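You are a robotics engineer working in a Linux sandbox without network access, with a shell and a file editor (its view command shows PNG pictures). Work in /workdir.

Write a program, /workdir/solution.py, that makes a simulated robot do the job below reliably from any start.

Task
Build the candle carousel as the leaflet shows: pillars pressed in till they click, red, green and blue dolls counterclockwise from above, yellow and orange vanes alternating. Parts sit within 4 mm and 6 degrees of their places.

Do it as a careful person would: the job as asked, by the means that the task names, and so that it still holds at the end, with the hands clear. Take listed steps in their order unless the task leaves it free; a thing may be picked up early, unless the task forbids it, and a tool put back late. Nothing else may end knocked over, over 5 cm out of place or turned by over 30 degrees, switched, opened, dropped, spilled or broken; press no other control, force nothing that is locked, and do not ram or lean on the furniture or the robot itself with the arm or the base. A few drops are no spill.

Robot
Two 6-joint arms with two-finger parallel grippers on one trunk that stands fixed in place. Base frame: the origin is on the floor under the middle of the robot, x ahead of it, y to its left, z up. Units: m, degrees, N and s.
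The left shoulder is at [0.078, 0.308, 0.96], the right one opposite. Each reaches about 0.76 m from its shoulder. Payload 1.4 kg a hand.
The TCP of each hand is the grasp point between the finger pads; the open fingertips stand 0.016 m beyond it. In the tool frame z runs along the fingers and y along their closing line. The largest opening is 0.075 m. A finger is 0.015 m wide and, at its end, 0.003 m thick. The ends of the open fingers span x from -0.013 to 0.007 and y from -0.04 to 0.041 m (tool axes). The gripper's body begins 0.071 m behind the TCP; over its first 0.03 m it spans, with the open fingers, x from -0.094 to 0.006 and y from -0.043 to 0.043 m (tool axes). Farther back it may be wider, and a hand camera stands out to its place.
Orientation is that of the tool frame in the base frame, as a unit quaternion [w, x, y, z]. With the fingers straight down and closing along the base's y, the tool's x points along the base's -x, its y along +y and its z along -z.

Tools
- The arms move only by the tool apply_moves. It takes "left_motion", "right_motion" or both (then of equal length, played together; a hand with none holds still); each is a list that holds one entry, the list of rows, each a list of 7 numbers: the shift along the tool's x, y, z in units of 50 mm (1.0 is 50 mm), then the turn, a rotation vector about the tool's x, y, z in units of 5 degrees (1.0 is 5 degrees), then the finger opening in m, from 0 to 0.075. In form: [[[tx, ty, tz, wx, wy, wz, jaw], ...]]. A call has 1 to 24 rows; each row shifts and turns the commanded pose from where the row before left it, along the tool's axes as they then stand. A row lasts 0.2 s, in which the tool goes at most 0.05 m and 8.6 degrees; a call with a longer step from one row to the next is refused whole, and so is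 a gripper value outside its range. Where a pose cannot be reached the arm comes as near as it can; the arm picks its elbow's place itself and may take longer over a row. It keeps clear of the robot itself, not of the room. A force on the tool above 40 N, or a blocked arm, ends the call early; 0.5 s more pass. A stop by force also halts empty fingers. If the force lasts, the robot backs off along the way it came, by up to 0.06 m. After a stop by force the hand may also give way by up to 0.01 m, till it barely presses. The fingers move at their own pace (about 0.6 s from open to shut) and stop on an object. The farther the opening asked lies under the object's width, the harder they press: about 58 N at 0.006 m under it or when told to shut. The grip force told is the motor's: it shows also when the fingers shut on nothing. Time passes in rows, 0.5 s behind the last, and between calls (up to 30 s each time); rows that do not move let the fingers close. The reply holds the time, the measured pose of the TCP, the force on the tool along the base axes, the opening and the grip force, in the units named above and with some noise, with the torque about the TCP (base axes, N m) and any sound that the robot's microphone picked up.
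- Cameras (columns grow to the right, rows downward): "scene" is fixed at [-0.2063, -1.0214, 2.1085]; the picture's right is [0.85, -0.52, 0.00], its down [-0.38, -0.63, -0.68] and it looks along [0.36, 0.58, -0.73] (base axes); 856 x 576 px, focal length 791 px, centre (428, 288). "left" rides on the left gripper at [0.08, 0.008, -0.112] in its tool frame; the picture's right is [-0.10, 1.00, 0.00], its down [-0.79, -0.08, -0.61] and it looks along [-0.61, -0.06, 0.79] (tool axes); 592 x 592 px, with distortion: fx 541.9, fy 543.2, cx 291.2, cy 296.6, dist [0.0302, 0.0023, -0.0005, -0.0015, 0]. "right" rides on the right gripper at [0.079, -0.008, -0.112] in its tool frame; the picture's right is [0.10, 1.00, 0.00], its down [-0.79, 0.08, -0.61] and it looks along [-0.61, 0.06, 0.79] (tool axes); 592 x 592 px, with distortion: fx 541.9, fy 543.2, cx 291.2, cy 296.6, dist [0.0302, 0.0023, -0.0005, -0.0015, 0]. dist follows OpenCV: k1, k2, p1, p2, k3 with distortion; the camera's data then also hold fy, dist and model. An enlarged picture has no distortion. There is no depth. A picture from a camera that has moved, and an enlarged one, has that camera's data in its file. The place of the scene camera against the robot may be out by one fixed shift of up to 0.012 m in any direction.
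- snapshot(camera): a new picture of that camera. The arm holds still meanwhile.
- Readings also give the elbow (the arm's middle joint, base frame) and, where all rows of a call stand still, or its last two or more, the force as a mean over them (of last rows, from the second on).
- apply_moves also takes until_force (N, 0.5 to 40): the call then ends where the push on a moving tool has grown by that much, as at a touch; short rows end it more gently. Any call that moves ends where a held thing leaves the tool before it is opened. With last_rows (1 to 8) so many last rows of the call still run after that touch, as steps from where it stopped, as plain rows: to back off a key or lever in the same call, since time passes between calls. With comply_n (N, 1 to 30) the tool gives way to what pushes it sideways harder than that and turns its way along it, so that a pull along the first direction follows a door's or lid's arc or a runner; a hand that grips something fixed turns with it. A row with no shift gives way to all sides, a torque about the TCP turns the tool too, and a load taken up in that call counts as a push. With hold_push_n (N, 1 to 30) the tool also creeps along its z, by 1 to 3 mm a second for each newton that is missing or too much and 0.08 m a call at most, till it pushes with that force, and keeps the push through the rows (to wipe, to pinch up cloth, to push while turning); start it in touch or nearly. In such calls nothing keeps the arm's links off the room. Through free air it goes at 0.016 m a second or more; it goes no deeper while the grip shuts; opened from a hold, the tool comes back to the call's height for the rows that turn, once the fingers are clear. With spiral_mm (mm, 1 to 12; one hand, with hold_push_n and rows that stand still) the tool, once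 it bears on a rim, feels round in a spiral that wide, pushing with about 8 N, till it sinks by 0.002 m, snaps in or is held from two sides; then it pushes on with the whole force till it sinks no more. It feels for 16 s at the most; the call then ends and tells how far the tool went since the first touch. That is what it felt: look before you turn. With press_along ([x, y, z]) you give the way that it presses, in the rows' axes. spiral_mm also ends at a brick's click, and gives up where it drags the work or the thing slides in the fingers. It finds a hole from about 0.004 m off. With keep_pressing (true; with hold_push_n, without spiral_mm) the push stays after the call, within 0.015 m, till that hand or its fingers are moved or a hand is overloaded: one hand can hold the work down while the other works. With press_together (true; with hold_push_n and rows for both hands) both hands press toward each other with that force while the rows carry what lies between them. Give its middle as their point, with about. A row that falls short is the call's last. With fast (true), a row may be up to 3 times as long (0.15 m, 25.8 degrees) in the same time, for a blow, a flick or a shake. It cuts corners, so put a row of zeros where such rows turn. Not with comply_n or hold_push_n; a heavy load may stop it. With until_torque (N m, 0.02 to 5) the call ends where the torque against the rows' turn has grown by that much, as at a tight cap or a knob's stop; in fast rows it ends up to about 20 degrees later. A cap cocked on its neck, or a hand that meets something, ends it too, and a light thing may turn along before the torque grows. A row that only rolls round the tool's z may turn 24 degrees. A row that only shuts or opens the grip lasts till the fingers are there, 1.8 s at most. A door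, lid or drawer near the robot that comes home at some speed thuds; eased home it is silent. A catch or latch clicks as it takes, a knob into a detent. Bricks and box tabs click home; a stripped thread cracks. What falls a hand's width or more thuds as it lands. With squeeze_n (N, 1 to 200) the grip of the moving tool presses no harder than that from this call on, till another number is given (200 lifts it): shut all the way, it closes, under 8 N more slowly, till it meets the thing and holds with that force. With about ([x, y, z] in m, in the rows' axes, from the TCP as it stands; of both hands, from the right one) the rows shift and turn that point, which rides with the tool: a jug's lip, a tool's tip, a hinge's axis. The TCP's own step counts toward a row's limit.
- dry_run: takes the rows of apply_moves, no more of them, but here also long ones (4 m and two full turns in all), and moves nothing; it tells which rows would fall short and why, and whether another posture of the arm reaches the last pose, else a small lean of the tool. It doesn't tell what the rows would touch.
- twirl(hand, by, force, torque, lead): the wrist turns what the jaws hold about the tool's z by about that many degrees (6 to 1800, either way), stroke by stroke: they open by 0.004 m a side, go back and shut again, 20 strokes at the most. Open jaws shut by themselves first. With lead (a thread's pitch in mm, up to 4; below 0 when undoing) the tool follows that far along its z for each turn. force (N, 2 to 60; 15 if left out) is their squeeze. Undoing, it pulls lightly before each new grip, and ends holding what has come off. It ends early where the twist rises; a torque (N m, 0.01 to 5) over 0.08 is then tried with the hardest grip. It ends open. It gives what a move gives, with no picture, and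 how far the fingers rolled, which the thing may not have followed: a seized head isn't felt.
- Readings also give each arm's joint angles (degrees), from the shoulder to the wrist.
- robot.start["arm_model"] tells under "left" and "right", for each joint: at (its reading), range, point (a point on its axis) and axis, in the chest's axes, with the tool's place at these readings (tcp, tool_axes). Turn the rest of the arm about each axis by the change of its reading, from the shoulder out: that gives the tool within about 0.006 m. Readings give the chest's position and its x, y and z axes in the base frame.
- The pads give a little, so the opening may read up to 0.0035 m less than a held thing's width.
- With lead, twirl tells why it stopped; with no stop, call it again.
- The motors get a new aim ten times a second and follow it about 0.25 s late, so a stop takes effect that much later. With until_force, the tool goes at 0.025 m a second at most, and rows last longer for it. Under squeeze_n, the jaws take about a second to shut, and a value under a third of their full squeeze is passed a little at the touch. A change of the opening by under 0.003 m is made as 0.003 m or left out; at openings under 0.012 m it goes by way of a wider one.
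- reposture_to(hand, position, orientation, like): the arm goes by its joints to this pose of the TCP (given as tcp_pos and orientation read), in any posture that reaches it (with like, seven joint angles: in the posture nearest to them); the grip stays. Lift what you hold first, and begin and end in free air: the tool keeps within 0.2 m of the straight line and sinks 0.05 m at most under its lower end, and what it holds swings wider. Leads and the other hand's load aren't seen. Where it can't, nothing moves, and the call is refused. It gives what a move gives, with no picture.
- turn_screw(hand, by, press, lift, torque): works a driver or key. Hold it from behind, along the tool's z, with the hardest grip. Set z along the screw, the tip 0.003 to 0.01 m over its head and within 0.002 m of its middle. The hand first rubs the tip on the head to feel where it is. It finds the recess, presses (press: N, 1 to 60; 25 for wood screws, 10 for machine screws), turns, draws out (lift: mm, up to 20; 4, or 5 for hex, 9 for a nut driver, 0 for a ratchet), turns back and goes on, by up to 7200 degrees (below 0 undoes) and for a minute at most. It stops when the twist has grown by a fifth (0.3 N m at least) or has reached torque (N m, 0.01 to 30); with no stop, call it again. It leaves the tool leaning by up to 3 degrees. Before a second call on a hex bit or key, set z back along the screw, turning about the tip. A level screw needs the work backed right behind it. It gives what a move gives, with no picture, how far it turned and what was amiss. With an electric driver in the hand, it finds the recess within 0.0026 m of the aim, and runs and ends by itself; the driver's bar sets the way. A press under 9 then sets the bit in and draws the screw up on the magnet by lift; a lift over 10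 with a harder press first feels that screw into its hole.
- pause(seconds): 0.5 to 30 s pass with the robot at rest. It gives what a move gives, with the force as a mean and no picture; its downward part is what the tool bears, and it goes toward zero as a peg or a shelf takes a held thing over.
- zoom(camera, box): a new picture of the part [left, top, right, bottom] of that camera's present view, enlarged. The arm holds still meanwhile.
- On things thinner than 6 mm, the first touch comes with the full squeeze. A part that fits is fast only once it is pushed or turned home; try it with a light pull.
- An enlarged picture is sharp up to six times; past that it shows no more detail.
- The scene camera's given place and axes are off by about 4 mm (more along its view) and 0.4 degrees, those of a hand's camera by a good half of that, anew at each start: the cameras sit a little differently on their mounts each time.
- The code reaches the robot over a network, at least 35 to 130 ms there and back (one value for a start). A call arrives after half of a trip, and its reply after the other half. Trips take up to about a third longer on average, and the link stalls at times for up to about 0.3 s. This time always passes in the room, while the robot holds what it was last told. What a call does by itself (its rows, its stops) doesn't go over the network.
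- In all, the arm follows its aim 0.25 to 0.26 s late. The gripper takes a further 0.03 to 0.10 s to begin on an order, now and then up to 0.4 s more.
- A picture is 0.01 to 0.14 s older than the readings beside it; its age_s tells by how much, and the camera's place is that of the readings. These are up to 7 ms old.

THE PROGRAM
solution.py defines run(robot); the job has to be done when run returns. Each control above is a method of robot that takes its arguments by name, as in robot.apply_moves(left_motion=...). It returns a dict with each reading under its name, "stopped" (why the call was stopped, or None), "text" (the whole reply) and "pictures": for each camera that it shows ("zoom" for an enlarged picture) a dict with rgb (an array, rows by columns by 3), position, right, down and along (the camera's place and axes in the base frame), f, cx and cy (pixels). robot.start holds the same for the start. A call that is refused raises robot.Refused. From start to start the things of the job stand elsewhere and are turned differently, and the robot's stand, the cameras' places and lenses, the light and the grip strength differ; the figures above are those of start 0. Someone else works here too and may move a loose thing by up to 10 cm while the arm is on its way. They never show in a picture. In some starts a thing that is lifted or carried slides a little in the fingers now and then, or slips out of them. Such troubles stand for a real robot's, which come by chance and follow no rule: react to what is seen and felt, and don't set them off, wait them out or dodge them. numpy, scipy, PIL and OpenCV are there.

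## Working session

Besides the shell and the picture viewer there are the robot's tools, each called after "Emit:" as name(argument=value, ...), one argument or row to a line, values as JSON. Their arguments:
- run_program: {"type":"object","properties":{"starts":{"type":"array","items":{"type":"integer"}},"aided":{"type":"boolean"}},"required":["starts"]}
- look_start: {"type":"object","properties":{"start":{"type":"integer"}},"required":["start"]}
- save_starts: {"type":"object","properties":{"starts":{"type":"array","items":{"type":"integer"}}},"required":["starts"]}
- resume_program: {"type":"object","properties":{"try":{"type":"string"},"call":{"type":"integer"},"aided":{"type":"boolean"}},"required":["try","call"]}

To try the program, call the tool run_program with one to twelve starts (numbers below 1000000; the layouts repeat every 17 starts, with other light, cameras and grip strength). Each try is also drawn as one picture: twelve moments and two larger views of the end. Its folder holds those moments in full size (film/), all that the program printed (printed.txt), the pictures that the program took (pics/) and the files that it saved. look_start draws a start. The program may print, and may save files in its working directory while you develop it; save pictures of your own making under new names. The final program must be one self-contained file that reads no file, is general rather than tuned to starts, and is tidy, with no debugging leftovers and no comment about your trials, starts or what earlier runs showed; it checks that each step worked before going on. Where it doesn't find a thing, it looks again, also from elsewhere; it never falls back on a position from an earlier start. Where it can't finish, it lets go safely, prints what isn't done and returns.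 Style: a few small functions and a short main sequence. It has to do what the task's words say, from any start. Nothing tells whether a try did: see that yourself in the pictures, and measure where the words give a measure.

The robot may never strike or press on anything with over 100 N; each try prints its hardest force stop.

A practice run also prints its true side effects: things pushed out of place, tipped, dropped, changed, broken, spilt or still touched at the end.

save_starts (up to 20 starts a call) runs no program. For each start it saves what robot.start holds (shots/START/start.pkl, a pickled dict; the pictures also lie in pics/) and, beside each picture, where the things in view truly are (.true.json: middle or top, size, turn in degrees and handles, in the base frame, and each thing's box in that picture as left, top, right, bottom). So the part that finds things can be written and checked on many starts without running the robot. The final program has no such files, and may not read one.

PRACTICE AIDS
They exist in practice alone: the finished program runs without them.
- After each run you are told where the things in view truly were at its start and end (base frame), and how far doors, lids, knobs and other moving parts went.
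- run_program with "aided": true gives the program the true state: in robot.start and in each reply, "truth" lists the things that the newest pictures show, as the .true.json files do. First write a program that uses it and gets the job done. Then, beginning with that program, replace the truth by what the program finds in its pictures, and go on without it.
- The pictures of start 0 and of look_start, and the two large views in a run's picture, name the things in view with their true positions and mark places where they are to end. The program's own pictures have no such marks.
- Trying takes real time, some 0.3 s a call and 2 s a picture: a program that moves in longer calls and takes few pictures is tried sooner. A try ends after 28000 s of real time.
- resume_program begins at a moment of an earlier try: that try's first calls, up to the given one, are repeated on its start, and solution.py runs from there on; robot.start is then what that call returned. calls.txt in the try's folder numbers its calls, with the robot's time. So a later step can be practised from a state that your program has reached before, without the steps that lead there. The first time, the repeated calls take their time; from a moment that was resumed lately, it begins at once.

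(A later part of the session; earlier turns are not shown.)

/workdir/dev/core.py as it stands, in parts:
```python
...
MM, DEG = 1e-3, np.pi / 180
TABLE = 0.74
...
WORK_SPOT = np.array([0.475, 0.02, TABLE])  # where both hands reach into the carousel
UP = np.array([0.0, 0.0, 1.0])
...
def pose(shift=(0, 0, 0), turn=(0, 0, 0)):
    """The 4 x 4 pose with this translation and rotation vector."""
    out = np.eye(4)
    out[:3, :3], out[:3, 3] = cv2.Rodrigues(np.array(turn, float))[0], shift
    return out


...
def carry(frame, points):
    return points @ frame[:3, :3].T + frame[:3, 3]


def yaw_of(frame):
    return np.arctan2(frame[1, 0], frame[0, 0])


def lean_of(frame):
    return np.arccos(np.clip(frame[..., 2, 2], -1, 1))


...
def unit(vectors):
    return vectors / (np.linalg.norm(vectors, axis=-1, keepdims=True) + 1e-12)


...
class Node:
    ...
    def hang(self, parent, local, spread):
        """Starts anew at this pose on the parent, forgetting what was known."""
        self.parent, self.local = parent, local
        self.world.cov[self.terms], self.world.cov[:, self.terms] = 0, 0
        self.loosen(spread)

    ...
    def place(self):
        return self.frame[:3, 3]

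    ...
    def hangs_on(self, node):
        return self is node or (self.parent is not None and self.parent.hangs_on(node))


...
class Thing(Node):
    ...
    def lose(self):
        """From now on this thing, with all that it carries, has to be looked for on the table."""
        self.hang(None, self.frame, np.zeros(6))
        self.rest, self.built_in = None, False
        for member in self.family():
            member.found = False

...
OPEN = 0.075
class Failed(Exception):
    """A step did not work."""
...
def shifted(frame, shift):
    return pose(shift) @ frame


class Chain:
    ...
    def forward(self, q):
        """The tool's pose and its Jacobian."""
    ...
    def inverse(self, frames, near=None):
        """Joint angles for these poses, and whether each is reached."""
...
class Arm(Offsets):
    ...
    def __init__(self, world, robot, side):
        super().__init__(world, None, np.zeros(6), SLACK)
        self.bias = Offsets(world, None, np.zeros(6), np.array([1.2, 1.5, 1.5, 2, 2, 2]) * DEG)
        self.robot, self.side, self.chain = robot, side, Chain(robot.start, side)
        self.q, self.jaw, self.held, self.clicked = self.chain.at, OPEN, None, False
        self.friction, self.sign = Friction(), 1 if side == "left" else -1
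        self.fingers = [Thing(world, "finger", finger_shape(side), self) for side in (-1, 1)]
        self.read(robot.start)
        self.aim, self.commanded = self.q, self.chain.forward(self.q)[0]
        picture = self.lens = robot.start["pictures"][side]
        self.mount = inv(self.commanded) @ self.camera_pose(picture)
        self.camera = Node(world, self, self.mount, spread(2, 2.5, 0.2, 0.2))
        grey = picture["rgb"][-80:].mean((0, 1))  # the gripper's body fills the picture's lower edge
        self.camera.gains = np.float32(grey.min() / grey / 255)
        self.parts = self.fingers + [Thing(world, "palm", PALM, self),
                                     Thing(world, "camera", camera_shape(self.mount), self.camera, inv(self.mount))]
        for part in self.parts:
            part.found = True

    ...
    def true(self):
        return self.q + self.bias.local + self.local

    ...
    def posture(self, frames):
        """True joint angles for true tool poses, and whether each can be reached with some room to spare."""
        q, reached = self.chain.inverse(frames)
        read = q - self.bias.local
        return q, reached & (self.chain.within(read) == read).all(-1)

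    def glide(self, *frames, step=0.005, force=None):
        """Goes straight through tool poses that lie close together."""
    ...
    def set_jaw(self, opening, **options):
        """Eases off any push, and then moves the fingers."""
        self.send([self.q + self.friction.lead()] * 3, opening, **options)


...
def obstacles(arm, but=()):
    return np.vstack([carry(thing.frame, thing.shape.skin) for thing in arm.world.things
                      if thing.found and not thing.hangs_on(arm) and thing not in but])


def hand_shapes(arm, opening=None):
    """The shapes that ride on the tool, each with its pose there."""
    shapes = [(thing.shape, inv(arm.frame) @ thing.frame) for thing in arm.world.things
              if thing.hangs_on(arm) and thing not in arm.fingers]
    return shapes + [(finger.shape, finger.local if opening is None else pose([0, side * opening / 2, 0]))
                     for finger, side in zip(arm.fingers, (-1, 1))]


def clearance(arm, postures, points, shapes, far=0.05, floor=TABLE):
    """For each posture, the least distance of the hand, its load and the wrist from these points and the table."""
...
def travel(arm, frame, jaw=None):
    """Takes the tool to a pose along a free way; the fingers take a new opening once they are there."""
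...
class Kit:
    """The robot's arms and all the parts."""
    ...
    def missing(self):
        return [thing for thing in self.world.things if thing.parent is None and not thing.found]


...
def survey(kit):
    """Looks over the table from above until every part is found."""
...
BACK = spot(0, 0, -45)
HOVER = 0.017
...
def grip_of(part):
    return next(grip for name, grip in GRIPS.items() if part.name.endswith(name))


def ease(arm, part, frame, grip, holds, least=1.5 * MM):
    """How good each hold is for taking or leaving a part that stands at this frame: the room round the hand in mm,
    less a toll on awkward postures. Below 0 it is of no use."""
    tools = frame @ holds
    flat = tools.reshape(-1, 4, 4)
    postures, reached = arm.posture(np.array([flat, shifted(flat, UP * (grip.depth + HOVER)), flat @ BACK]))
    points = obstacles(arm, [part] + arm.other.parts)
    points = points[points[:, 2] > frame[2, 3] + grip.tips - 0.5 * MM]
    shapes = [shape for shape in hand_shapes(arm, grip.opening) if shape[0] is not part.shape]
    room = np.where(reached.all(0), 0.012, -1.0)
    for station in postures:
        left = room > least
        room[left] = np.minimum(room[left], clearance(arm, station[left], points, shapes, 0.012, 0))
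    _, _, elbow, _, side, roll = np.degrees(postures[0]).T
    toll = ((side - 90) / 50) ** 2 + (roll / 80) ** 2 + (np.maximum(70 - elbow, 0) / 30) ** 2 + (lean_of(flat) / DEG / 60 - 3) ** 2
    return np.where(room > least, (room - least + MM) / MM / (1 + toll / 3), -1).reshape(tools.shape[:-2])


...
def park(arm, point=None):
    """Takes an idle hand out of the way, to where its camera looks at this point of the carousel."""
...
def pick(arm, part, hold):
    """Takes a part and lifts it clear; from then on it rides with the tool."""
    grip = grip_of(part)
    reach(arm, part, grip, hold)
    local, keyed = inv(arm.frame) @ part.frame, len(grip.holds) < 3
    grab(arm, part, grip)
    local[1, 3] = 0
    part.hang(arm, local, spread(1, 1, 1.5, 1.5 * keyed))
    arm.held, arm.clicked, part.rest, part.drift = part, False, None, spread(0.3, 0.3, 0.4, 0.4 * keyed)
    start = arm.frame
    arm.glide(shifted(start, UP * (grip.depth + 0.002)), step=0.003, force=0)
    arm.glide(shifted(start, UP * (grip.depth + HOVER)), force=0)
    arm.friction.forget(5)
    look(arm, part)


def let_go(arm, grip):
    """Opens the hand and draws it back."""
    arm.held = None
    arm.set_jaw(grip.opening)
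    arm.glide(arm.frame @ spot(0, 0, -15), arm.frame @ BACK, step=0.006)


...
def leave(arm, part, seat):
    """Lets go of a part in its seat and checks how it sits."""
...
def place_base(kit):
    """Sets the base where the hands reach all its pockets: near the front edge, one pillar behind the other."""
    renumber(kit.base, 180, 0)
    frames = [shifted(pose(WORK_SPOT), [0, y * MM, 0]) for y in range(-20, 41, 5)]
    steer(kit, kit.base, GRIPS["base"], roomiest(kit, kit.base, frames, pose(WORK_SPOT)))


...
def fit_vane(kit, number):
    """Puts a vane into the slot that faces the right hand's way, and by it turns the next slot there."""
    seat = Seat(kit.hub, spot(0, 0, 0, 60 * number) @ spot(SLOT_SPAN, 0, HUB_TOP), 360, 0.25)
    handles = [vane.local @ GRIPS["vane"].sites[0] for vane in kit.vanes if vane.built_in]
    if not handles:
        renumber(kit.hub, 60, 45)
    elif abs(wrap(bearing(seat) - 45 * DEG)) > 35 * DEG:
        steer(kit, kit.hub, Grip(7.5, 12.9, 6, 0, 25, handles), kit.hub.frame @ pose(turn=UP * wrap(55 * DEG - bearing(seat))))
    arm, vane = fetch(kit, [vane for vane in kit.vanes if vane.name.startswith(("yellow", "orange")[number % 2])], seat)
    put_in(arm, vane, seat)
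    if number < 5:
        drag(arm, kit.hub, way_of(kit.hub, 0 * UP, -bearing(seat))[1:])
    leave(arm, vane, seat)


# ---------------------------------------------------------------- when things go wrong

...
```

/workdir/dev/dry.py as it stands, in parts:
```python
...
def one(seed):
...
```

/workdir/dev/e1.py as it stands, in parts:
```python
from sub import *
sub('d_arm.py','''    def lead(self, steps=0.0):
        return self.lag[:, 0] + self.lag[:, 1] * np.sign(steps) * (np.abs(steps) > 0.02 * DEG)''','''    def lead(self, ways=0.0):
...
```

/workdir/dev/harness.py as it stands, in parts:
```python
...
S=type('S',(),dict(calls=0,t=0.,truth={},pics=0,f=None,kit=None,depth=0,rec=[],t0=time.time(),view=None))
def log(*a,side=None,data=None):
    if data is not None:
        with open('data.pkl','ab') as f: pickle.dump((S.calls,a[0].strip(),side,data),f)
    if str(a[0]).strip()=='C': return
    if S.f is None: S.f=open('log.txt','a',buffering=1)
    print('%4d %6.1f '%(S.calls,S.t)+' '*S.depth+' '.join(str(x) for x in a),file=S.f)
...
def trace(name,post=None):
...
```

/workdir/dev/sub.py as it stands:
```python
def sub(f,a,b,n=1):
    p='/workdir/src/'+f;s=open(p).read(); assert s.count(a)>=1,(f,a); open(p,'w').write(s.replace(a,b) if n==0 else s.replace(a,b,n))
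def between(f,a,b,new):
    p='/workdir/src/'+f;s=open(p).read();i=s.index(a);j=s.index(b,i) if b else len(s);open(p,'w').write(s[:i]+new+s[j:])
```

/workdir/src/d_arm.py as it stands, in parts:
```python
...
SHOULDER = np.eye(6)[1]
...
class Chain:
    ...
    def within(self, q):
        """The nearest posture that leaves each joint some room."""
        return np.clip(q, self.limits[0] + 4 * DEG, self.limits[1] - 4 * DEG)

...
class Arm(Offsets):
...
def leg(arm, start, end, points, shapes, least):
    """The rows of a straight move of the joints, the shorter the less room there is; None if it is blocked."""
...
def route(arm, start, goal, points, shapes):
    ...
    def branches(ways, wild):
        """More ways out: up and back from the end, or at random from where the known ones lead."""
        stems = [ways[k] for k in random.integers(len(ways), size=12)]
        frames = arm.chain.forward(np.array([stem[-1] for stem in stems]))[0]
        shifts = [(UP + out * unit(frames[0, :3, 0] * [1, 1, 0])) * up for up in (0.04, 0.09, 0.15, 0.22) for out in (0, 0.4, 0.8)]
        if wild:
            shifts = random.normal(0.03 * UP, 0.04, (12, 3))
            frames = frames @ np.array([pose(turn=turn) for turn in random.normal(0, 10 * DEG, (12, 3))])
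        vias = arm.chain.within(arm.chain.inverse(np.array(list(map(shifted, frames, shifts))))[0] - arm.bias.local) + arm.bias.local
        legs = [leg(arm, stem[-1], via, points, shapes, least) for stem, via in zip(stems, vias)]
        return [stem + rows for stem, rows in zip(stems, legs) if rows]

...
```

View /tmp/v/a.png

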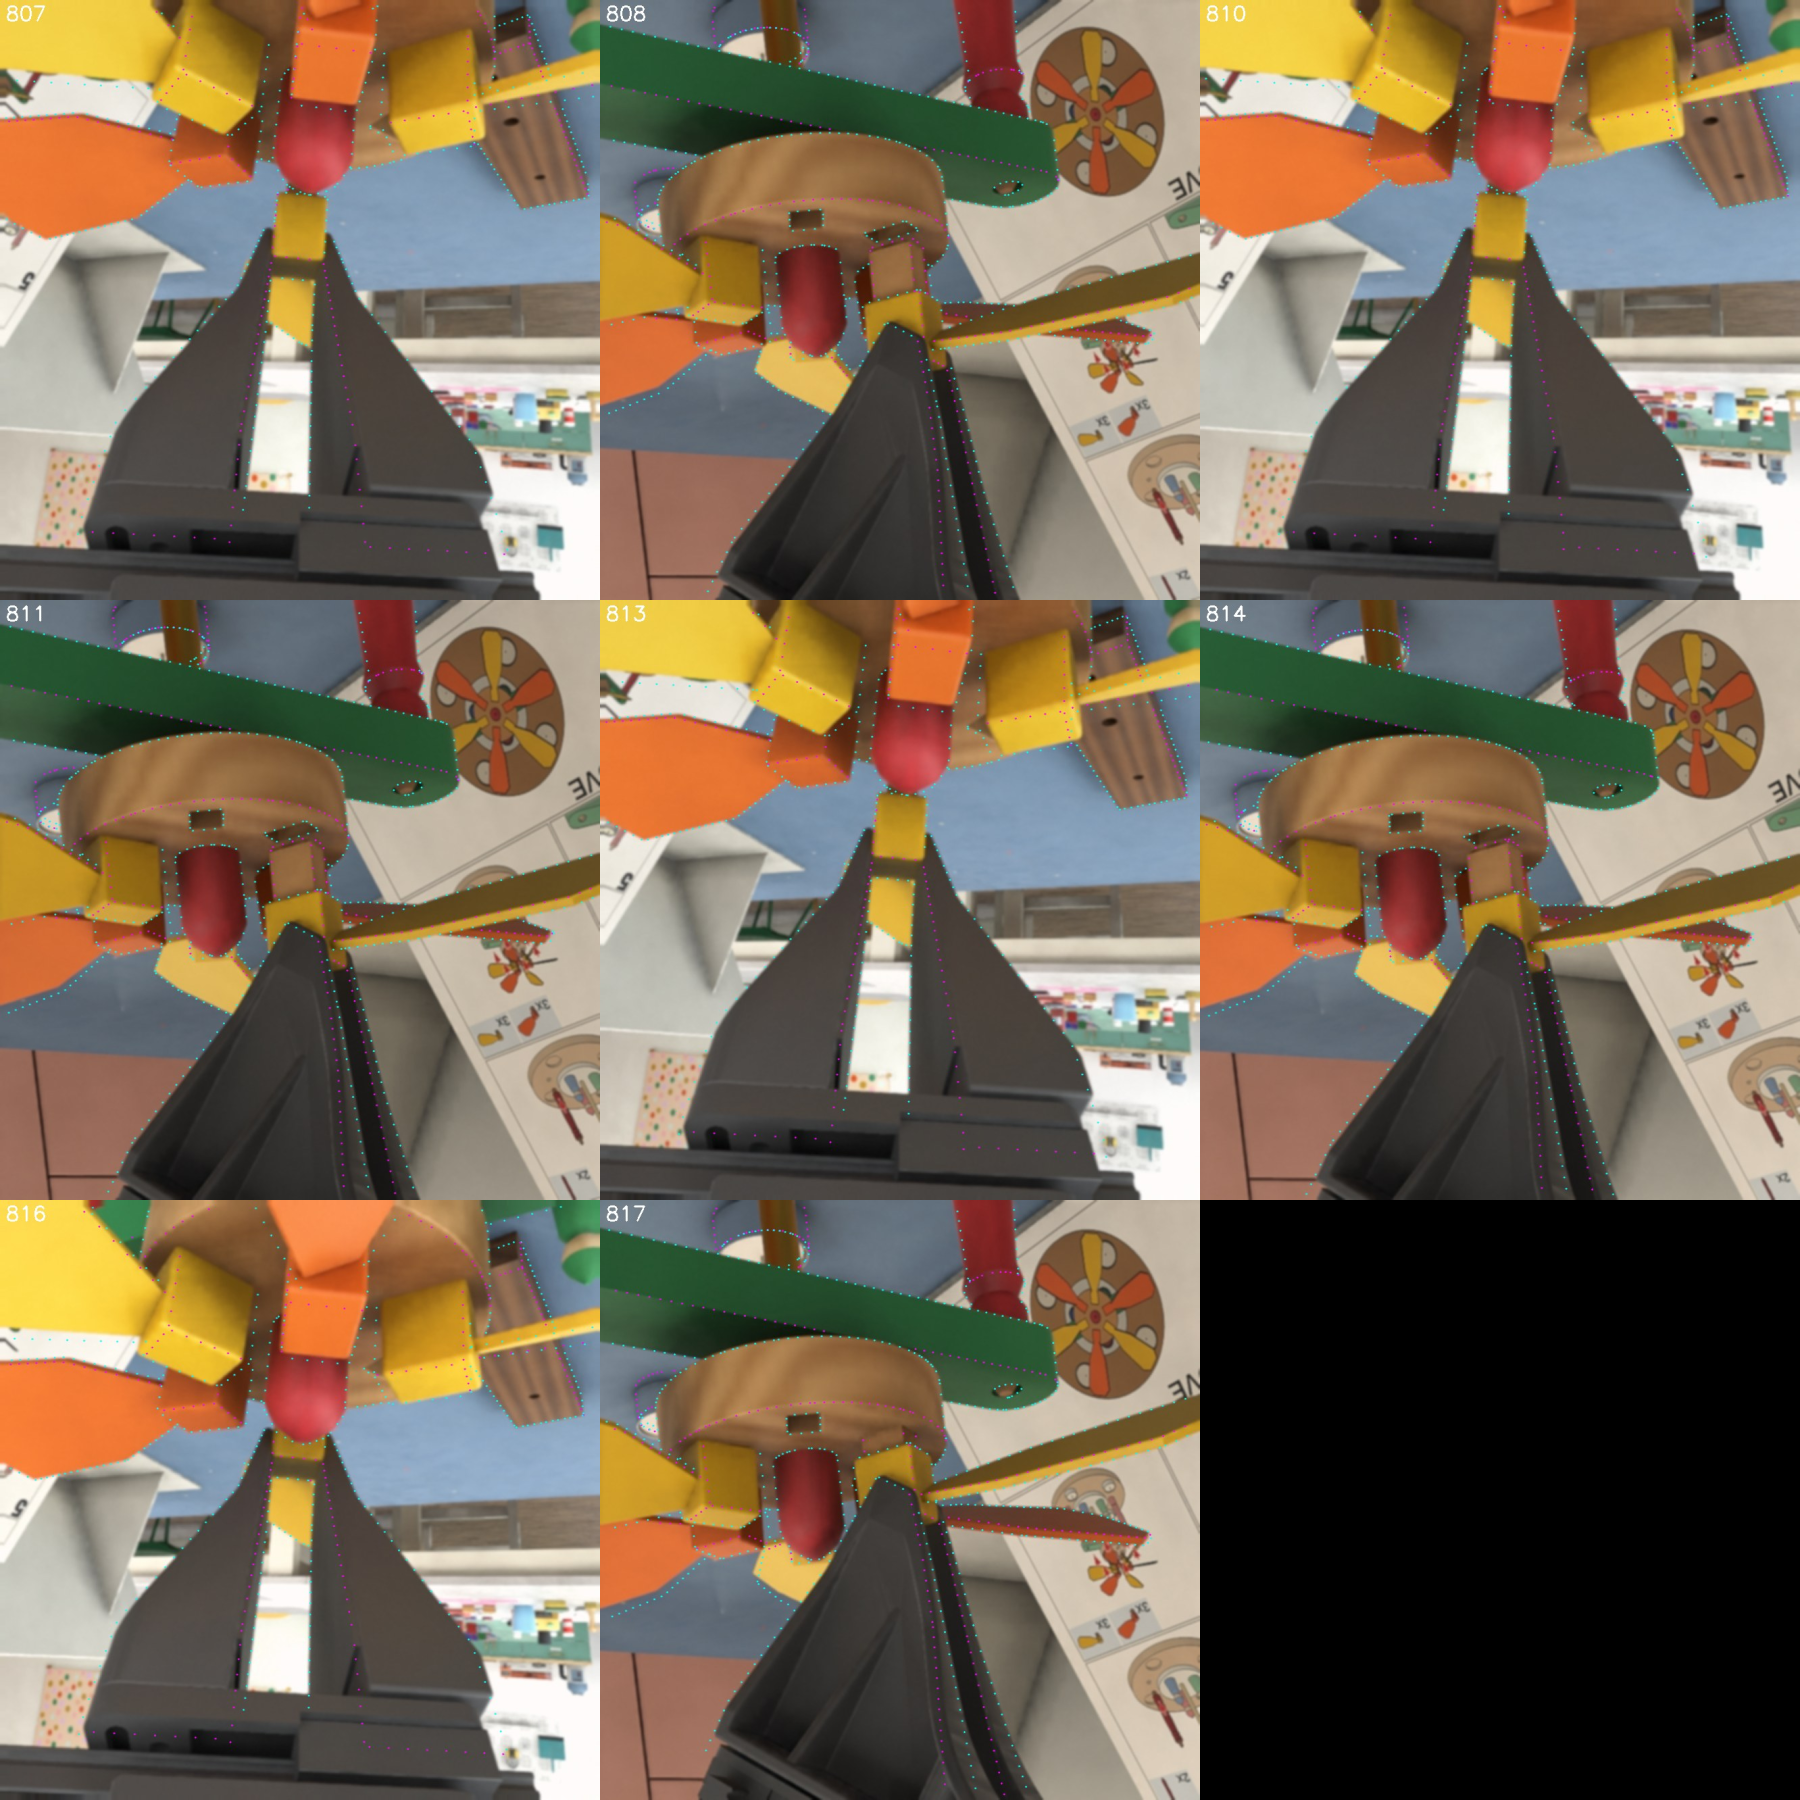

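```bash
cd /workdir/dev; cp -r ../src src_022; cat > /tmp/e.py <<'E'
from sub import *
sub('f_plan.py','''    _, _, elbow, _, side, roll = np.degrees(postures[0]).T
    toll = ((side - 90) / 50) ** 2 + (roll / 80) ** 2 + (np.maximum(70 - elbow, 0) / 30) ** 2 + (lean_of(flat) / DEG / 60 - 3) ** 2
''','''    _, _, elbow, _, side, roll = np.degrees(postures[1]).T
    toll = ((side - 90) / 50) ** 2 + (roll / 80) ** 2 + (np.maximum(62 - elbow, 0) / 12) ** 2 + (lean_of(flat) / DEG / 60 - 3) ** 2
''')
sub('c_world.py','''        self.hang(None, self.frame, np.zeros(6))
''','''        self.hang(None, pose([*self.place[:2], TABLE], UP * yaw_of(self.frame)), np.zeros(6))
''')
sub('d_arm.py','''    return np.vstack([carry(thing.frame, thing.shape.skin) for thing in arm.world.things
                      if thing.found and not thing.hangs_on(arm) and thing not in but])
''','''    """Points on all other things, each where it was last known to be."""
    return np.vstack([carry(thing.frame, thing.shape.skin) for thing in arm.world.things
                      if not thing.hangs_on(arm) and thing not in but])
''')
sub('g_hand.py','''    start = arm.frame
    arm.glide(shifted(start, UP * (grip.depth + 0.002)), step=0.003, force=0)
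    arm.glide(shifted(start, UP * (grip.depth + HOVER)), force=0)
''','''    arm.source = arm.frame
    arm.glide(shifted(arm.source, UP * (grip.depth + 0.002)), step=0.003, force=0)
    arm.glide(shifted(arm.source, UP * (grip.depth + HOVER)), force=0)
''')
sub('d_arm.py','''        self.q, self.jaw, self.held, self.clicked = self.chain.at, OPEN, None, False
''','''        self.q, self.jaw, self.clicked = self.chain.at, OPEN, False
        self.held = self.source = None  # the part in the hand, and the tool pose at which it was taken
''')
sub('h_main.py','''    leave(arm, vane, seat)
''','''    leave(arm, vane, seat)
    vane.rest = seat.local @ pose([0.3 * MM, 0, 0.6 * MM], [0, 2.3 * DEG, 0])  # the blade's weight tips it within its play
''')
between('h_main.py','# ---------------------------------------------------------------- when things go wrong',None,'''STEPS = [("finding the parts", begin), ("the base", place_base), ("the turntable", fit_turntable),
         ("the red doll", fit_doll, 0), ("the green doll", fit_doll, 1), ("the blue doll", fit_doll, 2),
         ("the near pillar", fit_pillar, -1), ("the far pillar", fit_pillar, 1), ("tea light 1", fit_far_light),
         ("tea light 2", fit_light, 315), ("tea light 3", fit_light, 135), ("tea light 4", fit_light, 225),
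         ("the bridge", fit_bridge), ("the hub", fit_hub), *(("vane %d" % (k + 1), fit_vane, k) for k in range(6))]


# ---------------------------------------------------------------- when things go wrong

def withdraw(arm):
    """Takes a hand straight out of a tight place, and then out of the way."""
    if arm.held and arm.gap < grip_of(arm.held).width - 6 * MM:
        arm.held.lose()
        arm.held = None
    if not arm.held and arm.jaw == 0:
        arm.set_jaw(arm.gap + 0.006)
    if clearance(arm, arm.true[None], obstacles(arm), hand_shapes(arm))[0] < 4 * MM:
        out = shifted(arm.frame, UP * (grip_of(arm.held).depth + 0.005)) if arm.held else arm.frame @ BACK
        if arm.posture(out)[1]:
            arm.glide(out, force=0)
    park(arm)


def recover(kit):
    """After a step has failed: frees the hands, and looks for whatever is no longer where it was."""
    for arm in kit.arms:
        withdraw(arm)
    if kit.missing():
        survey(kit)
    if kit.turntable.built_in and np.linalg.norm(kit.base.place - WORK_SPOT) > 0.055:
        place_base(kit)


def persist(kit, step, *details, tries=6):
    """Does a step, and after a failure does it again. Gives the last trouble, or None once it has worked."""
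    for attempt in range(tries):
        try:
            if attempt:
                recover(kit)
            return step(kit, *details)
        except (Failed, kit.left.robot.Refused) as trouble:
            log('TROUBLE', trouble)
            last = str(trouble)
    return last


def clear_hands(kit):
    """Sets what a hand still holds back where it was taken, and takes both hands away from the work."""
    for arm in kit.arms:
        if arm.held:
            part, grip = arm.held, grip_of(arm.held)
            travel(arm, shifted(arm.source, UP * (grip.depth + HOVER)))
            arm.glide(arm.source, step=0.003, force=2)
            part.hang(None, part.frame, part.drift)
            let_go(arm, grip)
        withdraw(arm)


def run(robot):
    kit = Kit(robot)
    for done, (_, *step) in enumerate(STEPS):
        trouble = persist(kit, *step)
        if trouble:
            print("Stopped: %s. Not done: %s." % (trouble, ", ".join(name for name, *_ in STEPS[done:])))
            break
    else:
        print("The carousel is built.")
    trouble = persist(kit, clear_hands, tries=3)
    if trouble:
        print("The hands are not clear: %s." % trouble)
''')
E
PYTHONPATH=. python3 /tmp/e.py; python3 build.py; cat build.py
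cat > sol_steps.py <<'E'
import sys,os
sys.path.insert(0,'/workdir/dev')
import harness,core
from core import *
from harness import log,trace
for n in 'travel reach grab pick let_go steer line_up wriggle press_home put_in leave drag recover survey'.split(): trace(n)
harness.S.cap=2300
def do(k,x):
    t=core.persist(k,*x)
    if t: raise Failed(t)
def steps(k):
    return [lambda x=x:do(k,x[1:]) for x in core.STEPS+[('',core.clear_hands)]]
def run(robot):
    harness.run(robot,steps)
E
(timeout 560 python3 dry.py 17 18 19 20 21 22 23 24 25 > /tmp/d1.txt 2>&1 & timeout 560 python3 dry.py 26 27 28 29 30 31 32 33 > /tmp/d2.txt 2>&1; wait); cat /tmp/d1.txt /tmp/d2.txt
```

```text
import glob
open('/workdir/dev/core.py','w').write(''.join(open(f).read() for f in sorted(glob.glob('/workdir/src/[a-z]_*.py'))).rstrip()+'\n')
17 |be |ba drag |tu L13 |do L8 |do drag L10 |do drag L10 |pi L13 |pi L12 |li L7 L6 |li R9 |li R7 |li R12 |br --1 drag L8 |hu L13 |va R8 drag |va R4 drag |va R4 drag |va R4 drag |va R3 drag |va R4 32s
18 |be |ba drag |tu L13 |do L11 |do drag L8 |do drag L10 |pi L13 |pi L12 |li R7 L8 |li R7 |li R6 |li R11 |br L7 L7 |hu L13 |va R8 drag |va R4 drag |va R3 drag |va R4 drag |va R3 drag |va R3 34s
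19 |be |ba drag |tu L13 |do L9 |do drag R11 |do drag L11 |pi L13 |pi L12 |li R7 L7 |li R8 |li R7 |li R12 |br --1 drag L9 |hu L13 |va R8 drag |va R4 drag |va R4 drag |va R4 drag |va R3 drag |va R3 33s
20 |be |ba drag |tu L13 |do L6 |do drag L10 |do drag L10 |pi L13 |pi L12 |li R7 L7 |li R9 |li R7 |li R12 |br --1 drag L8 |hu L13 |va R8 drag |va R4 drag |va R4 drag |va R4 drag |va R3 drag |va R4 34s
21 |be |ba drag |tu L13 |do L12 |do drag L9 |do drag L10 |pi L13 |pi L12 |li R7 L6 |li R8 |li R7 |li R11 |br L7 L7 |hu L13 |va R8 drag |va R4 drag |va R4 drag |va R4 drag |va R3 drag |va R3 33s
22 |be |ba drag |tu L13 |do L8 |do drag L10 |do drag L10 |pi L14 |pi L12 |li L9 L8 |li R7 |li R8 |li R11 |br L6 L6 |hu L13 |va R8 drag |va R4 drag |va R4 drag |va R4 drag |va R3 drag |va R4 31s
23 |be |ba drag |tu L13 |do L11 |do drag L10 |do drag L7 |pi L13 |pi L12 |li L9 L8 |li R8 |li R8 |li R12 |br L7 L7 |hu L12 |va R8 drag |va R4 drag |va R4 drag |va R4 drag |va R3 drag |va R4 33s
24 |be |ba drag |tu L13 |do L10 |do drag L10 |do drag L10 |pi L13 |pi L12 |li L9 L6 |li R9 |li R8 |li R12 |br --1 drag L11 |hu L12 |va R8 drag |va R4 drag |va R4 drag |va R4 drag |va R3 drag |va R4 29s
25 |be |ba drag |tu L13 |do L11 |do drag L9 |do drag L10 |pi L13 |pi L12 |li R7 L8 |li R7 |li R7 |li R11 |br L6 L6 |hu L12 |va R8 drag |va R4 drag |va R4 drag |va R4 drag |va R3 drag |va R4 31s
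26 |be |ba drag |tu L13 |do L10 |do drag L10 |do drag L8 |pi L13 |pi L12 |li R8 L7 |li R9 |li R7 |li R12 |br --1 drag L11 |hu L12 |va R9 drag |va R4 drag |va R4 drag |va R4 drag |va R3 drag |va R4 34s
27 |be |ba drag |tu L13 |do L9 |do drag L11 |do drag L10 |pi L13 |pi L12 |li R8 L7 |li R8 |li R7 |li R11 |br --1 drag L9 |hu L12 |va R8 drag |va R4 drag |va R4 drag |va R4 drag |va R3 drag |va R4 35s
28 |be |ba drag |tu L13 |do L7 |do drag L10 |do drag L9 |pi L14 |pi L12 |li R9 L9 |li R6 |li R7 |li R11 |br --1 drag L9 |hu L11 |va R8 drag |va R4 drag |va R4 drag |va R4 drag |va R4 drag |va R4 40s
29 |be |ba drag drag |tu L13 |do L11 |do drag L10 |do drag L10 |pi L13 |pi L12 |li R7 L6 |li R9 |li R5 |li R12 |br --1 drag L5 |hu L13 |va R8 drag |va R4 drag |va R4 drag |va R4 drag |va R3 drag |va R4 34s
30 |be |ba drag |tu L13 |do L9 |do L8 |do drag L9 |pi L13 |pi L12 |li R6 L7 |li R8 |li R6 |li R10 |br L10 L10 |hu L13 |va R7 drag |va R4 drag |va R4 drag |va R4 drag |va R3 drag |va R4 36s
31 |be |ba drag |tu L13 |do L8 |do drag L10 |do drag L10 |pi L13 |pi L12 |li R7 L6 |li R9 |li R7 |li R12 |br --1 drag L9 |hu L13 |va R8 drag |va R4 drag |va R4 drag |va R3 drag |va R2 drag |va R3 34s
32 |be |ba drag |tu L13 |do L9 |do L9 |do drag L9 |pi L13 |pi L11 |li R6 FAILED no free way for the right arm 35s
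33 |be |ba drag |tu L13 |do L6 |do drag L10 |do drag L9 |pi L13 |pi L12 |li R8 L6 |li R9 |li R7 |li R12 |br --1 drag L8 |hu L13 |va R7 drag |va R4 drag |va R4 drag |va R4 drag |va R3 drag |va R3 33s
```

```bash
cd /workdir/dev; cat > t17.py <<'E'
from dry import *
import traceback
_route=c.route
def route(arm,start,goal,points,shapes):
    t0=time.time();r=_route(arm,start,goal,points,shapes)
    if abs(goal[5])>75*DEG or not r:
        print('ok' if r else 'NONE',r and len(r),'%.1fs'%(time.time()-t0),'room',clearance(arm,np.array([start,goal]),points,shapes)*1e3,np.degrees(start),np.degrees(goal),arm.held and arm.held.name,[f.name for f in traceback.extract_stack()][-4:-2])
        F=arm.chain.forward(goal)[0];print(F[:3,3]*1e3,'tilt',180-lean_of(F)/DEG)
        for out in(0,.4,.8):
            q,ok=arm.chain.inverse(np.array([shifted(F,(UP+out*unit(F[:3,0]*[1,1,0]))*z) for z in np.arange(0,.2,.015)]))
            print(out,ok*1,clearance(arm,q,points,shapes)*1e3)
        print([bool(_route(arm,start,goal,points,shapes)) for _ in range(4)]);sys.exit()
    return r
c.route=route
for s in sys.argv[1:]: one(int(s))
E
python3 t17.py 32 > /tmp/d1.txt & python3 t17.py 12 > /tmp/d2.txt; wait; cat /tmp/d1.txt /tmp/d2.txt
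```

```text
ok 33 0.7s room [13.9 28.2] [ 50.9  40.4  90.4  31.4 130.9  63.9] [ 20.5  45.6  54.8  71.1  50.7 -76.8] None ['steer', 'reach']
[488.2  63.  930.4] tilt 40.00000050482967
0 [1 1 1 1 0 0 0 0 0 0 0 0 0 0] [28.2 31.9 43.4 50.  50.  46.2 35.1 25.7 25.4 25.4 25.1 24.3 24.  23.7]
0.4 [1 1 1 1 0 0 0 0 0 0 0 0 0 0] [28.2 35.8 50.  50.  50.  50.  50.  50.  50.  50.  50.  50.  50.  50. ]
0.8 [1 1 1 1 0 0 0 0 0 0 0 0 0 0] [28.2 41.5 50.  50.  50.  50.  50.  50.  50.  50.  50.  50.  50.  50. ]
[True, True, True, True]
ok 18 0.1s room [50. 50.] [-31.9   1.8  95.4  78.8  90.    0. ] [  24.7   47.    71.4   64.1   82.4 -108.4] None ['steer', 'reach']
[486.3 124.8 831.3] tilt 8.000000199601516
0 [1 1 1 1 1 1 1 1 0 0 0 0 0 0] [50. 50. 50. 50. 50. 50. 50. 50. 50. 50. 50. 50. 50. 50.]
0.4 [1 1 1 1 1 1 1 0 0 0 0 0 0 0] [50.  50.  47.9 50.  50.  50.  50.  50.  50.  50.  50.  50.  50.  50. ]
0.8 [1 1 1 1 1 1 0 0 0 0 0 0 0 0] [50.  44.4 39.6 50.  50.  50.  50.  50.  38.2 31.5 31.8 31.1 30.7 26.6]
[True, True, True, True]
```

```bash
cd /workdir/dev; sed -i 's/if abs(goal\[5\])>75\*DEG or not r:/if (abs(goal[5])>60*DEG and arm.held and arm.held.shape is LIGHT and arm.side=="right") or not r:/; s/;sys.exit()/;pickle.dump((start,goal,points),open("\/tmp\/r%s.pkl"%sys.argv[1],"wb"));sys.exit()/' t17.py; python3 t17.py 32 > /tmp/d1.txt & python3 t17.py 12 > /tmp/d2.txt; wait; cat /tmp/d1.txt /tmp/d2.txt
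```

```text
ok 44 4.6s room [22.  14.1] [-10.9  60.3  71.9   0.5  65.4 -21. ] [ 59.2  56.9  69.2  41.1 140.9  73.7] tea light ['install', 'put_in']
[408.7  84.7 798.7] tilt 52.00000428396619
0 [1 1 1 1 1 1 1 1 1 1 1 1 1 0] [14.1 18.2 23.8 27.4 27.2 24.7 23.  20.9 19.  13.8  7.   1.4  6.9  1.8]
0.4 [1 1 1 1 1 1 1 1 1 1 1 1 0 0] [ 14.1  22.   27.5  18.6   8.2   2.8  -0.6  -5.5 -10.2 -15.5 -23.6 -25.6 -29.6 -27.1]
0.8 [1 1 1 1 1 1 1 1 1 1 0 0 0 0] [ 14.1  23.9  23.1   9.7   5.5  -1.4  -5.5  -6.7  -7.6  -6.9 -10.5  -6.7   7.6  18.3]
[False, True, True, True]
ok 12 0.2s room [22.  15.9] [  5.5  54.9  75.4  11.7  76.3 -16.8] [ 19.7  60.3  58.3  45.3  52.9 -64.3] tea light ['install', 'put_in']
[544.3 -53.6 800.2] tilt 40.00000334967203
0 [1 1 1 1 1 1 1 1 1 0 0 0 0 0] [15.9 17.5 18.9 22.  26.7 29.4 35.4 36.2 39.5 45.8 46.9 43.1 41.  40.6]
0.4 [1 1 1 1 1 1 1 1 1 1 1 0 0 0] [15.9 20.1 29.6 37.  44.3 49.2 50.  50.  50.  50.  50.  50.  50.  50. ]
0.8 [1 1 1 1 1 1 1 1 1 1 1 0 0 0] [15.9 24.4 36.2 50.  50.  50.  50.  50.  50.  50.  50.  50.  50.  50. ]
[True, True, True, True]
```

```bash
cd /workdir/dev; cat > /tmp/e.py <<'E'
from sub import *
sub('d_arm.py','''        stems = [ways[k] for k in random.integers(len(ways), size=12)]
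''','''        stems = [ways[k] for k in random.integers(len(ways), size=16)]
''')
sub('d_arm.py','''for up in (0.04, 0.09, 0.15, 0.22) for out in (0, 0.4, 0.8)]''','''for up in (0.04, 0.09, 0.15, 0.22) for out in (-0.3, 0, 0.4, 0.8)]''')
sub('d_arm.py','(12, 3)','(16, 3)',0)
E
PYTHONPATH=. python3 /tmp/e.py; python3 build.py; sed -i 's/print(\[bool(_route(arm,start,goal,points,shapes)) for _ in range(4)\])/t0=time.time();print([len(_route(arm,start,goal,points,shapes) or []) for _ in range(10)],time.time()-t0)/; s/>60\*DEG and/>60*DEG and goal[4]>120*DEG and/; s/for out in(0,.4,.8)/for out in(-.6,-.3,0)/' t17.py;  python3 t17.py 32 > /tmp/d1.txt & python3 t17.py 12 > /tmp/d2.txt; wait; cat /tmp/d1.txt /tmp/d2.txt
```

```text
ok 37 3.1s room [22.  14.1] [-10.9  60.3  71.9   0.5  65.4 -21. ] [ 59.2  56.9  69.2  41.1 140.9  73.7] tea light ['install', 'put_in']
[408.7  84.7 798.7] tilt 52.00000428396619
-0.6 [1 1 1 1 1 1 1 1 1 1 1 1 0 0] [14.1 15.2 15.   6.3  5.6 17.2 16.4 11.5 11.2 11.6 15.3 23.3 -6.4 -2.6]
-0.3 [1 1 1 1 1 1 1 1 1 1 1 1 1 0] [14.1 16.8 19.2 19.4 19.6 25.3 29.2 30.2 33.5 30.2 28.5 26.9 38.3 13.9]
0 [1 1 1 1 1 1 1 1 1 1 1 1 1 0] [14.1 18.2 23.8 27.4 27.2 24.7 23.  20.9 19.  13.8  7.   1.4  6.9  1.8]
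[35, 38, 36, 37, 34, 36, 41, 36, 37, 33] 62.75109314918518
ok 41 20.6s room [22. 16.] [-8.7 58.2 77.2 -6.4 78.5 -9.2] [ 59.4  64.2  54.6  61.1 142.   89.9] tea light ['install', 'put_in']
[405.   78.5 798.7] tilt 52.00000353374004
-0.6 [1 1 1 1 1 1 1 1 1 1 0 0 0 0] [16.  17.7 18.5 19.4 20.2 21.  15.7  8.4  1.3 -2.1 -3.8 -7.  -4.2 -6.9]
-0.3 [1 1 1 1 1 1 1 1 1 1 0 0 0 0] [16.  18.7 21.3 23.5 24.8 25.9 26.9 27.9 29.5 27.7 19.8 15.3  9.3  6.8]
0 [1 1 1 1 1 1 1 1 1 0 0 0 0 0] [16.  22.2 24.1 25.7 27.4 29.1 28.9 23.2 16.3 21.6 24.7 24.5 21.5 24.5]
[37, 41, 43, 46, 0, 37, 41, 0, 36, 40] 128.14349579811096
```

```bash
cd /workdir/dev; cat > /tmp/e.py <<'E'
from sub import *
between('d_arm.py','    def branches(ways, wild):','    outs, ins, tried','''    def branches(ways, attempt):
        """More ways out: up from the end; then on from where the known ones lead, by the shoulder or at random."""
        stems = ways[-16:] if attempt == 1 else [ways[k] for k in random.integers(len(ways), size=16)]
        vias = np.array([stem[-1] for stem in stems])
        frames = arm.chain.forward(vias)[0]
        shifts = [(UP + out * unit(frames[0, :3, 0] * [1, 1, 0])) * up for up in (0.04, 0.09, 0.15, 0.22) for out in (-0.3, 0, 0.4, 0.8)]
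        if attempt > 1:
            shifts = random.normal(0.03 * UP, 0.04, (16, 3))
            frames = frames @ np.array([pose(turn=turn) for turn in random.normal(0, 10 * DEG, (16, 3))])
        vias = vias - SHOULDER * 14 * DEG if attempt == 1 else arm.chain.inverse(np.array(list(map(shifted, frames, shifts))))[0]
        vias = arm.chain.within(vias - arm.bias.local) + arm.bias.local
        legs = [leg(arm, stem[-1], via, points, shapes, least) for stem, via in zip(stems, vias)]
        return [stem + rows for stem, rows in zip(stems, legs) if rows]

''')
E
PYTHONPATH=. python3 /tmp/e.py; python3 build.py;  python3 t17.py 32 > /tmp/d1.txt & python3 t17.py 12 > /tmp/d2.txt; wait; cat /tmp/d1.txt /tmp/d2.txt | grep -v "^-0\|^0"
```

```text
ok 33 2.4s room [22.  14.1] [-10.9  60.3  71.9   0.5  65.4 -21. ] [ 59.2  56.9  69.2  41.1 140.9  73.7] tea light ['install', 'put_in']
[408.7  84.7 798.7] tilt 52.00000428396619
[33, 33, 33, 33, 33, 33, 33, 33, 33, 33] 24.196877479553223
ok 35 3.0s room [22. 16.] [-8.7 58.2 77.2 -6.4 78.5 -9.2] [ 59.4  64.2  54.6  61.1 142.   89.9] tea light ['install', 'put_in']
[405.   78.5 798.7] tilt 52.00000353374004
[35, 35, 35, 35, 35, 35, 35, 35, 35, 35] 30.23290991783142
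```

```bash
cd /workdir/dev; cp sol_steps.py ../solution.py
```

```text
(no output)
```

Emit:
run_program(
  starts=[100,103,105,111],
  aided=true,
)

```text
start 100: the program ran to its end; ended at 614 s after 352 calls; force stops 0; side effects: none; picture: runs/023_start100/film.png
truly, at the start (base frame, m): carousel base middle [0.533, 0.045, 0.75], turned -94.0 degrees; doll turntable middle [0.424, 0.382, 0.834], turned -95.0 degrees; red carousel doll middle [0.533, 0.206, 0.773], turned -99.0 degrees; green carousel doll middle [0.53, 0.344, 0.773], turned -74.0 degrees; blue carousel doll middle [0.535, 0.29, 0.773], turned -69.0 degrees; carousel bridge middle [0.618, 0.279, 0.747], turned -93.0 degrees; rotor hub middle [0.614, 0.436, 0.762], turned -113.0 degrees; yellow vane middle [0.438, -0.154, 0.766], turned 2.0 degrees; orange vane middle [0.44, -0.204, 0.766], turned 2.0 degrees; yellow vane middle [0.445, -0.354, 0.766], turned 2.0 degrees; orange vane middle [0.441, -0.254, 0.766], turned 2.0 degrees; yellow vane middle [0.446, -0.404, 0.766], turned 2.0 degrees; orange vane middle [0.443, -0.304, 0.766], turned 2.0 degrees; tea light middle [0.631, -0.186, 0.748], turned -93.0 degrees; tea light middle [0.627, -0.246, 0.748], turned -114.0 degrees; tea light middle [0.619, -0.313, 0.748], turned -107.0 degrees
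truly, at the end (base frame, m): carousel base middle [0.472, 0.005, 0.75], turned -180.0 degrees; doll turntable middle [0.472, 0.005, 0.833], turned -19.0 degrees; red carousel doll middle [0.494, -0.021, 0.801], turned 2.0 degrees; green carousel doll middle [0.483, 0.037, 0.801], turned 179.0 degrees; blue carousel doll middle [0.438, -0.001, 0.801], turned -31.0 degrees; carousel bridge middle [0.618, 0.279, 0.747], turned -93.0 degrees; rotor hub middle [0.614, 0.436, 0.762], turned -113.0 degrees; yellow vane middle [0.438, -0.154, 0.766], turned 2.0 degrees; orange vane middle [0.44, -0.204, 0.766], turned 2.0 degrees; yellow vane middle [0.445, -0.354, 0.766], turned 2.0 degrees; orange vane middle [0.441, -0.254, 0.766], turned 2.0 degrees; yellow vane middle [0.446, -0.404, 0.766], turned 2.0 degrees; orange vane middle [0.443, -0.304, 0.766], turned 2.0 degrees; tea light middle [0.631, -0.186, 0.748], turned -93.0 degrees; tea light middle [0.627, -0.246, 0.748], turned -114.0 degrees; tea light middle [0.619, -0.313, 0.748], turned -107.0 degrees
FAILED step 8 the right arm was stopped on its way

start 103: the program ran to its end; ended at 1201 s after 789 calls; force stops 0; side effects: none; picture: runs/023_start103/film.png
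truly, at the start (base frame, m): carousel base middle [0.545, 0.051, 0.75], turned -91.0 degrees; doll turntable middle [0.4, 0.423, 0.834], turned -81.0 degrees; red carousel doll middle [0.638, 0.234, 0.773], turned -112.0 degrees; green carousel doll middle [0.505, 0.323, 0.773], turned -110.0 degrees; blue carousel doll middle [0.499, 0.227, 0.773], turned -74.0 degrees; carousel bridge middle [0.57, 0.286, 0.747], turned -84.0 degrees; rotor hub middle [0.545, 0.449, 0.762], turned -129.0 degrees; yellow vane middle [0.421, -0.143, 0.766], turned 3.0 degrees; orange vane middle [0.424, -0.193, 0.766], turned 3.0 degrees; yellow vane middle [0.433, -0.343, 0.766], turned 3.0 degrees; orange vane middle [0.427, -0.243, 0.766], turned 3.0 degrees; yellow vane middle [0.436, -0.393, 0.766], turned 3.0 degrees; orange vane middle [0.43, -0.293, 0.766], turned 3.0 degrees; tea light middle [0.614, -0.109, 0.748], turned -77.0 degrees; tea light middle [0.507, -0.117, 0.748], turned -93.0 degrees; tea light middle [0.552, -0.243, 0.748], turned -89.0 degrees
truly, at the end (base frame, m): carousel base middle [0.463, 0.072, 0.75], turned 176.0 degrees; doll turntable middle [0.463, 0.073, 0.833], turned -24.0 degrees; red carousel doll middle [0.484, 0.045, 0.801], turned 26.0 degrees; green carousel doll middle [0.477, 0.103, 0.801], turned -173.0 degrees; blue carousel doll middle [0.429, 0.069, 0.801], turned -103.0 degrees; carousel bridge middle [0.464, 0.073, 0.883], turned -4.0 degrees; rotor hub middle [0.464, 0.072, 0.925], turned 50.0 degrees; yellow vane middle [0.432, 0.029, 0.798], turned 47.0 degrees; orange vane middle [0.468, -0.004, 0.792], turned 47.0 degrees; yellow vane middle [0.487, 0.01, 0.92], turned -70.0 degrees; orange vane middle [0.504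, -0.038, 0.786], turned 47.0 degrees; yellow vane middle [0.615, -0.14, 0.774], turned 48.0 degrees; orange vane middle [0.529, 0.061, 0.921], turned -10.0 degrees; tea light middle [0.522, 0.005, 0.763], turned -31.0 degrees; tea light middle [0.404, 0.14, 0.763], turned -11.0 degrees; tea light middle [0.53, 0.131, 0.763], turned -42.0 degrees
 in candidates(view, thing)
                                 ~~~~~~~~~~^^^^^^^^^^^^^
  File "/workdir/dev/core.py", line 923, in candidates
    places, eye = view.blobs(*thing.patch), view.camera.place
                              ^^^^^^^^^^^
AttributeError: 'Thing' object has no attribute 'patch'

start 105: the program ran to its end; ended at 1879 s after 1224 calls; force stops 0; side effects: pyr vane holder was pushed out of place; pyr vane1 is still touched; picture: runs/023_start105/film.png
truly, at the start (base frame, m): carousel base middle [0.549, 0.037, 0.75], turned -91.0 degrees; doll turntable middle [0.386, 0.371, 0.834], turned -73.0 degrees; red carousel doll middle [0.578, 0.243, 0.773], turned -115.0 degrees; green carousel doll middle [0.558, 0.356, 0.773], turned -87.0 degrees; blue carousel doll middle [0.529, 0.254, 0.773], turned -86.0 degrees; carousel bridge middle [0.656, 0.288, 0.747], turned -93.0 degrees; rotor hub middle [0.568, 0.456, 0.762], turned -89.0 degrees; yellow vane middle [0.436, -0.163, 0.766], turned -2.0 degrees; orange vane middle [0.435, -0.213, 0.766], turned -2.0 degrees; yellow vane middle [0.43, -0.363, 0.766], turned -2.0 degrees; orange vane middle [0.433, -0.263, 0.766], turned -2.0 degrees; yellow vane middle [0.429, -0.413, 0.766], turned -2.0 degrees; orange vane middle [0.432, -0.313, 0.766], turned -2.0 degrees; tea light middle [0.574, -0.142, 0.748], turned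 -80.0 degrees; tea light middle [0.644, -0.204, 0.748], turned -110.0 degrees; tea light middle [0.537, -0.253, 0.748], turned -59.0 degrees
truly, at the end (base frame, m): carousel base middle [0.426, -0.02, 0.75], turned -175.0 degrees; doll turntable middle [0.426, -0.02, 0.833], turned 35.0 degrees; green carousel doll middle [0.46, -0.017, 0.801], turned 100.0 degrees; blue carousel doll middle [0.406, 0.008, 0.801], turned -69.0 degrees; carousel bridge middle [0.426, -0.02, 0.883], turned -175.0 degrees; rotor hub middle [0.426, -0.02, 0.925], turned 76.0 degrees; yellow vane middle [0.378, 0.026, 0.923], turned 135.0 degrees; orange vane middle [0.412, -0.295, 0.946], turned 0.0 degrees; yellow vane middle [0.409, -0.085, 0.923], turned -105.0 degrees; orange vane middle [0.442, 0.044, 0.923], turned 76.0 degrees; yellow vane middle [0.49, -0.003, 0.923], turned 16.0 degrees; orange vane middle [0.473, -0.067, 0.923], turned -45.0 degrees; tea light middle [0.357, 0.038, 0.763], turned 24.0 degrees; tea light middle [0.494, -0.079, 0.763], turned -48.0 degrees; tea light middle [0.483, 0.049, 0.763], turned 28.0 degrees; tea light middle [0.367, -0.09, 0.763], turned 19.0 degrees
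FAILED step 19 not found: base

start 111: the program ran to its end; ended at 1691 s after 1085 calls; force stops 0; side effects: pyr vane holder was pushed out of place; pyr vane1 is still touched; pyr vane holder was dropped, not set down; picture: runs/023_start111/film.png
truly, at the start (base frame, m): carousel base middle [0.542, 0.038, 0.75], turned -88.0 degrees; doll turntable middle [0.411, 0.418, 0.834], turned -93.0 degrees; red carousel doll middle [0.653, 0.224, 0.773], turned -122.0 degrees; green carousel doll middle [0.602, 0.39, 0.773], turned -108.0 degrees; blue carousel doll middle [0.488, 0.306, 0.773], turned -86.0 degrees; carousel bridge middle [0.584, 0.264, 0.747], turned -90.0 degrees; rotor hub middle [0.654, 0.466, 0.762], turned -81.0 degrees; yellow vane middle [0.425, -0.145, 0.766], turned -3.0 degrees; orange vane middle [0.423, -0.195, 0.766], turned -3.0 degrees; yellow vane middle [0.416, -0.345, 0.766], turned -3.0 degrees; orange vane middle [0.421, -0.245, 0.766], turned -3.0 degrees; yellow vane middle [0.414, -0.395, 0.766], turned -3.0 degrees; orange vane middle [0.419, -0.295, 0.766], turned -3.0 degrees; tea light middle [0.628, -0.171, 0.748], turned -70.0 degrees; tea light middle [0.559, -0.18, 0.748], turned -76.0 degrees; tea light middle [0.619, -0.254, 0.748], turned -69.0 degrees
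truly, at the end (base frame, m): carousel base middle [0.458, -0.037, 0.75], turned 4.0 degrees; doll turntable middle [0.458, -0.036, 0.833], turned -75.0 degrees; red carousel doll middle [0.45, -0.07, 0.801], turned -68.0 degrees; carousel bridge middle [0.458, -0.037, 0.883], turned -176.0 degrees; rotor hub middle [0.459, -0.036, 0.925], turned -139.0 degrees; yellow vane middle [0.471, -0.102, 0.923], turned -79.0 degrees; orange vane middle [0.422, -0.291, 0.954], turned 1.0 degrees; yellow vane middle [0.509, 0.007, 0.923], turned 41.0 degrees; orange vane middle [0.408, -0.08, 0.923], turned -139.0 degrees; yellow vane middle [0.396, -0.015, 0.923], turned 161.0 degrees; orange vane middle [0.446, 0.029, 0.923], turned 101.0 degrees; tea light middle [0.398, -0.104, 0.763], turned -33.0 degrees; tea light middle [0.525, -0.096, 0.763], turned -9.0 degrees; turned pillar middle [0.384, -0.041, 0.819], turned -153.0 degrees; turned pillar middle [0.532, -0.032, 0.819], turned -104.0 degrees; vane holder middle [0.324, -0.191, 0.751], turned 165.0 degrees
FAILED step 19 the base cannot be moved on
```

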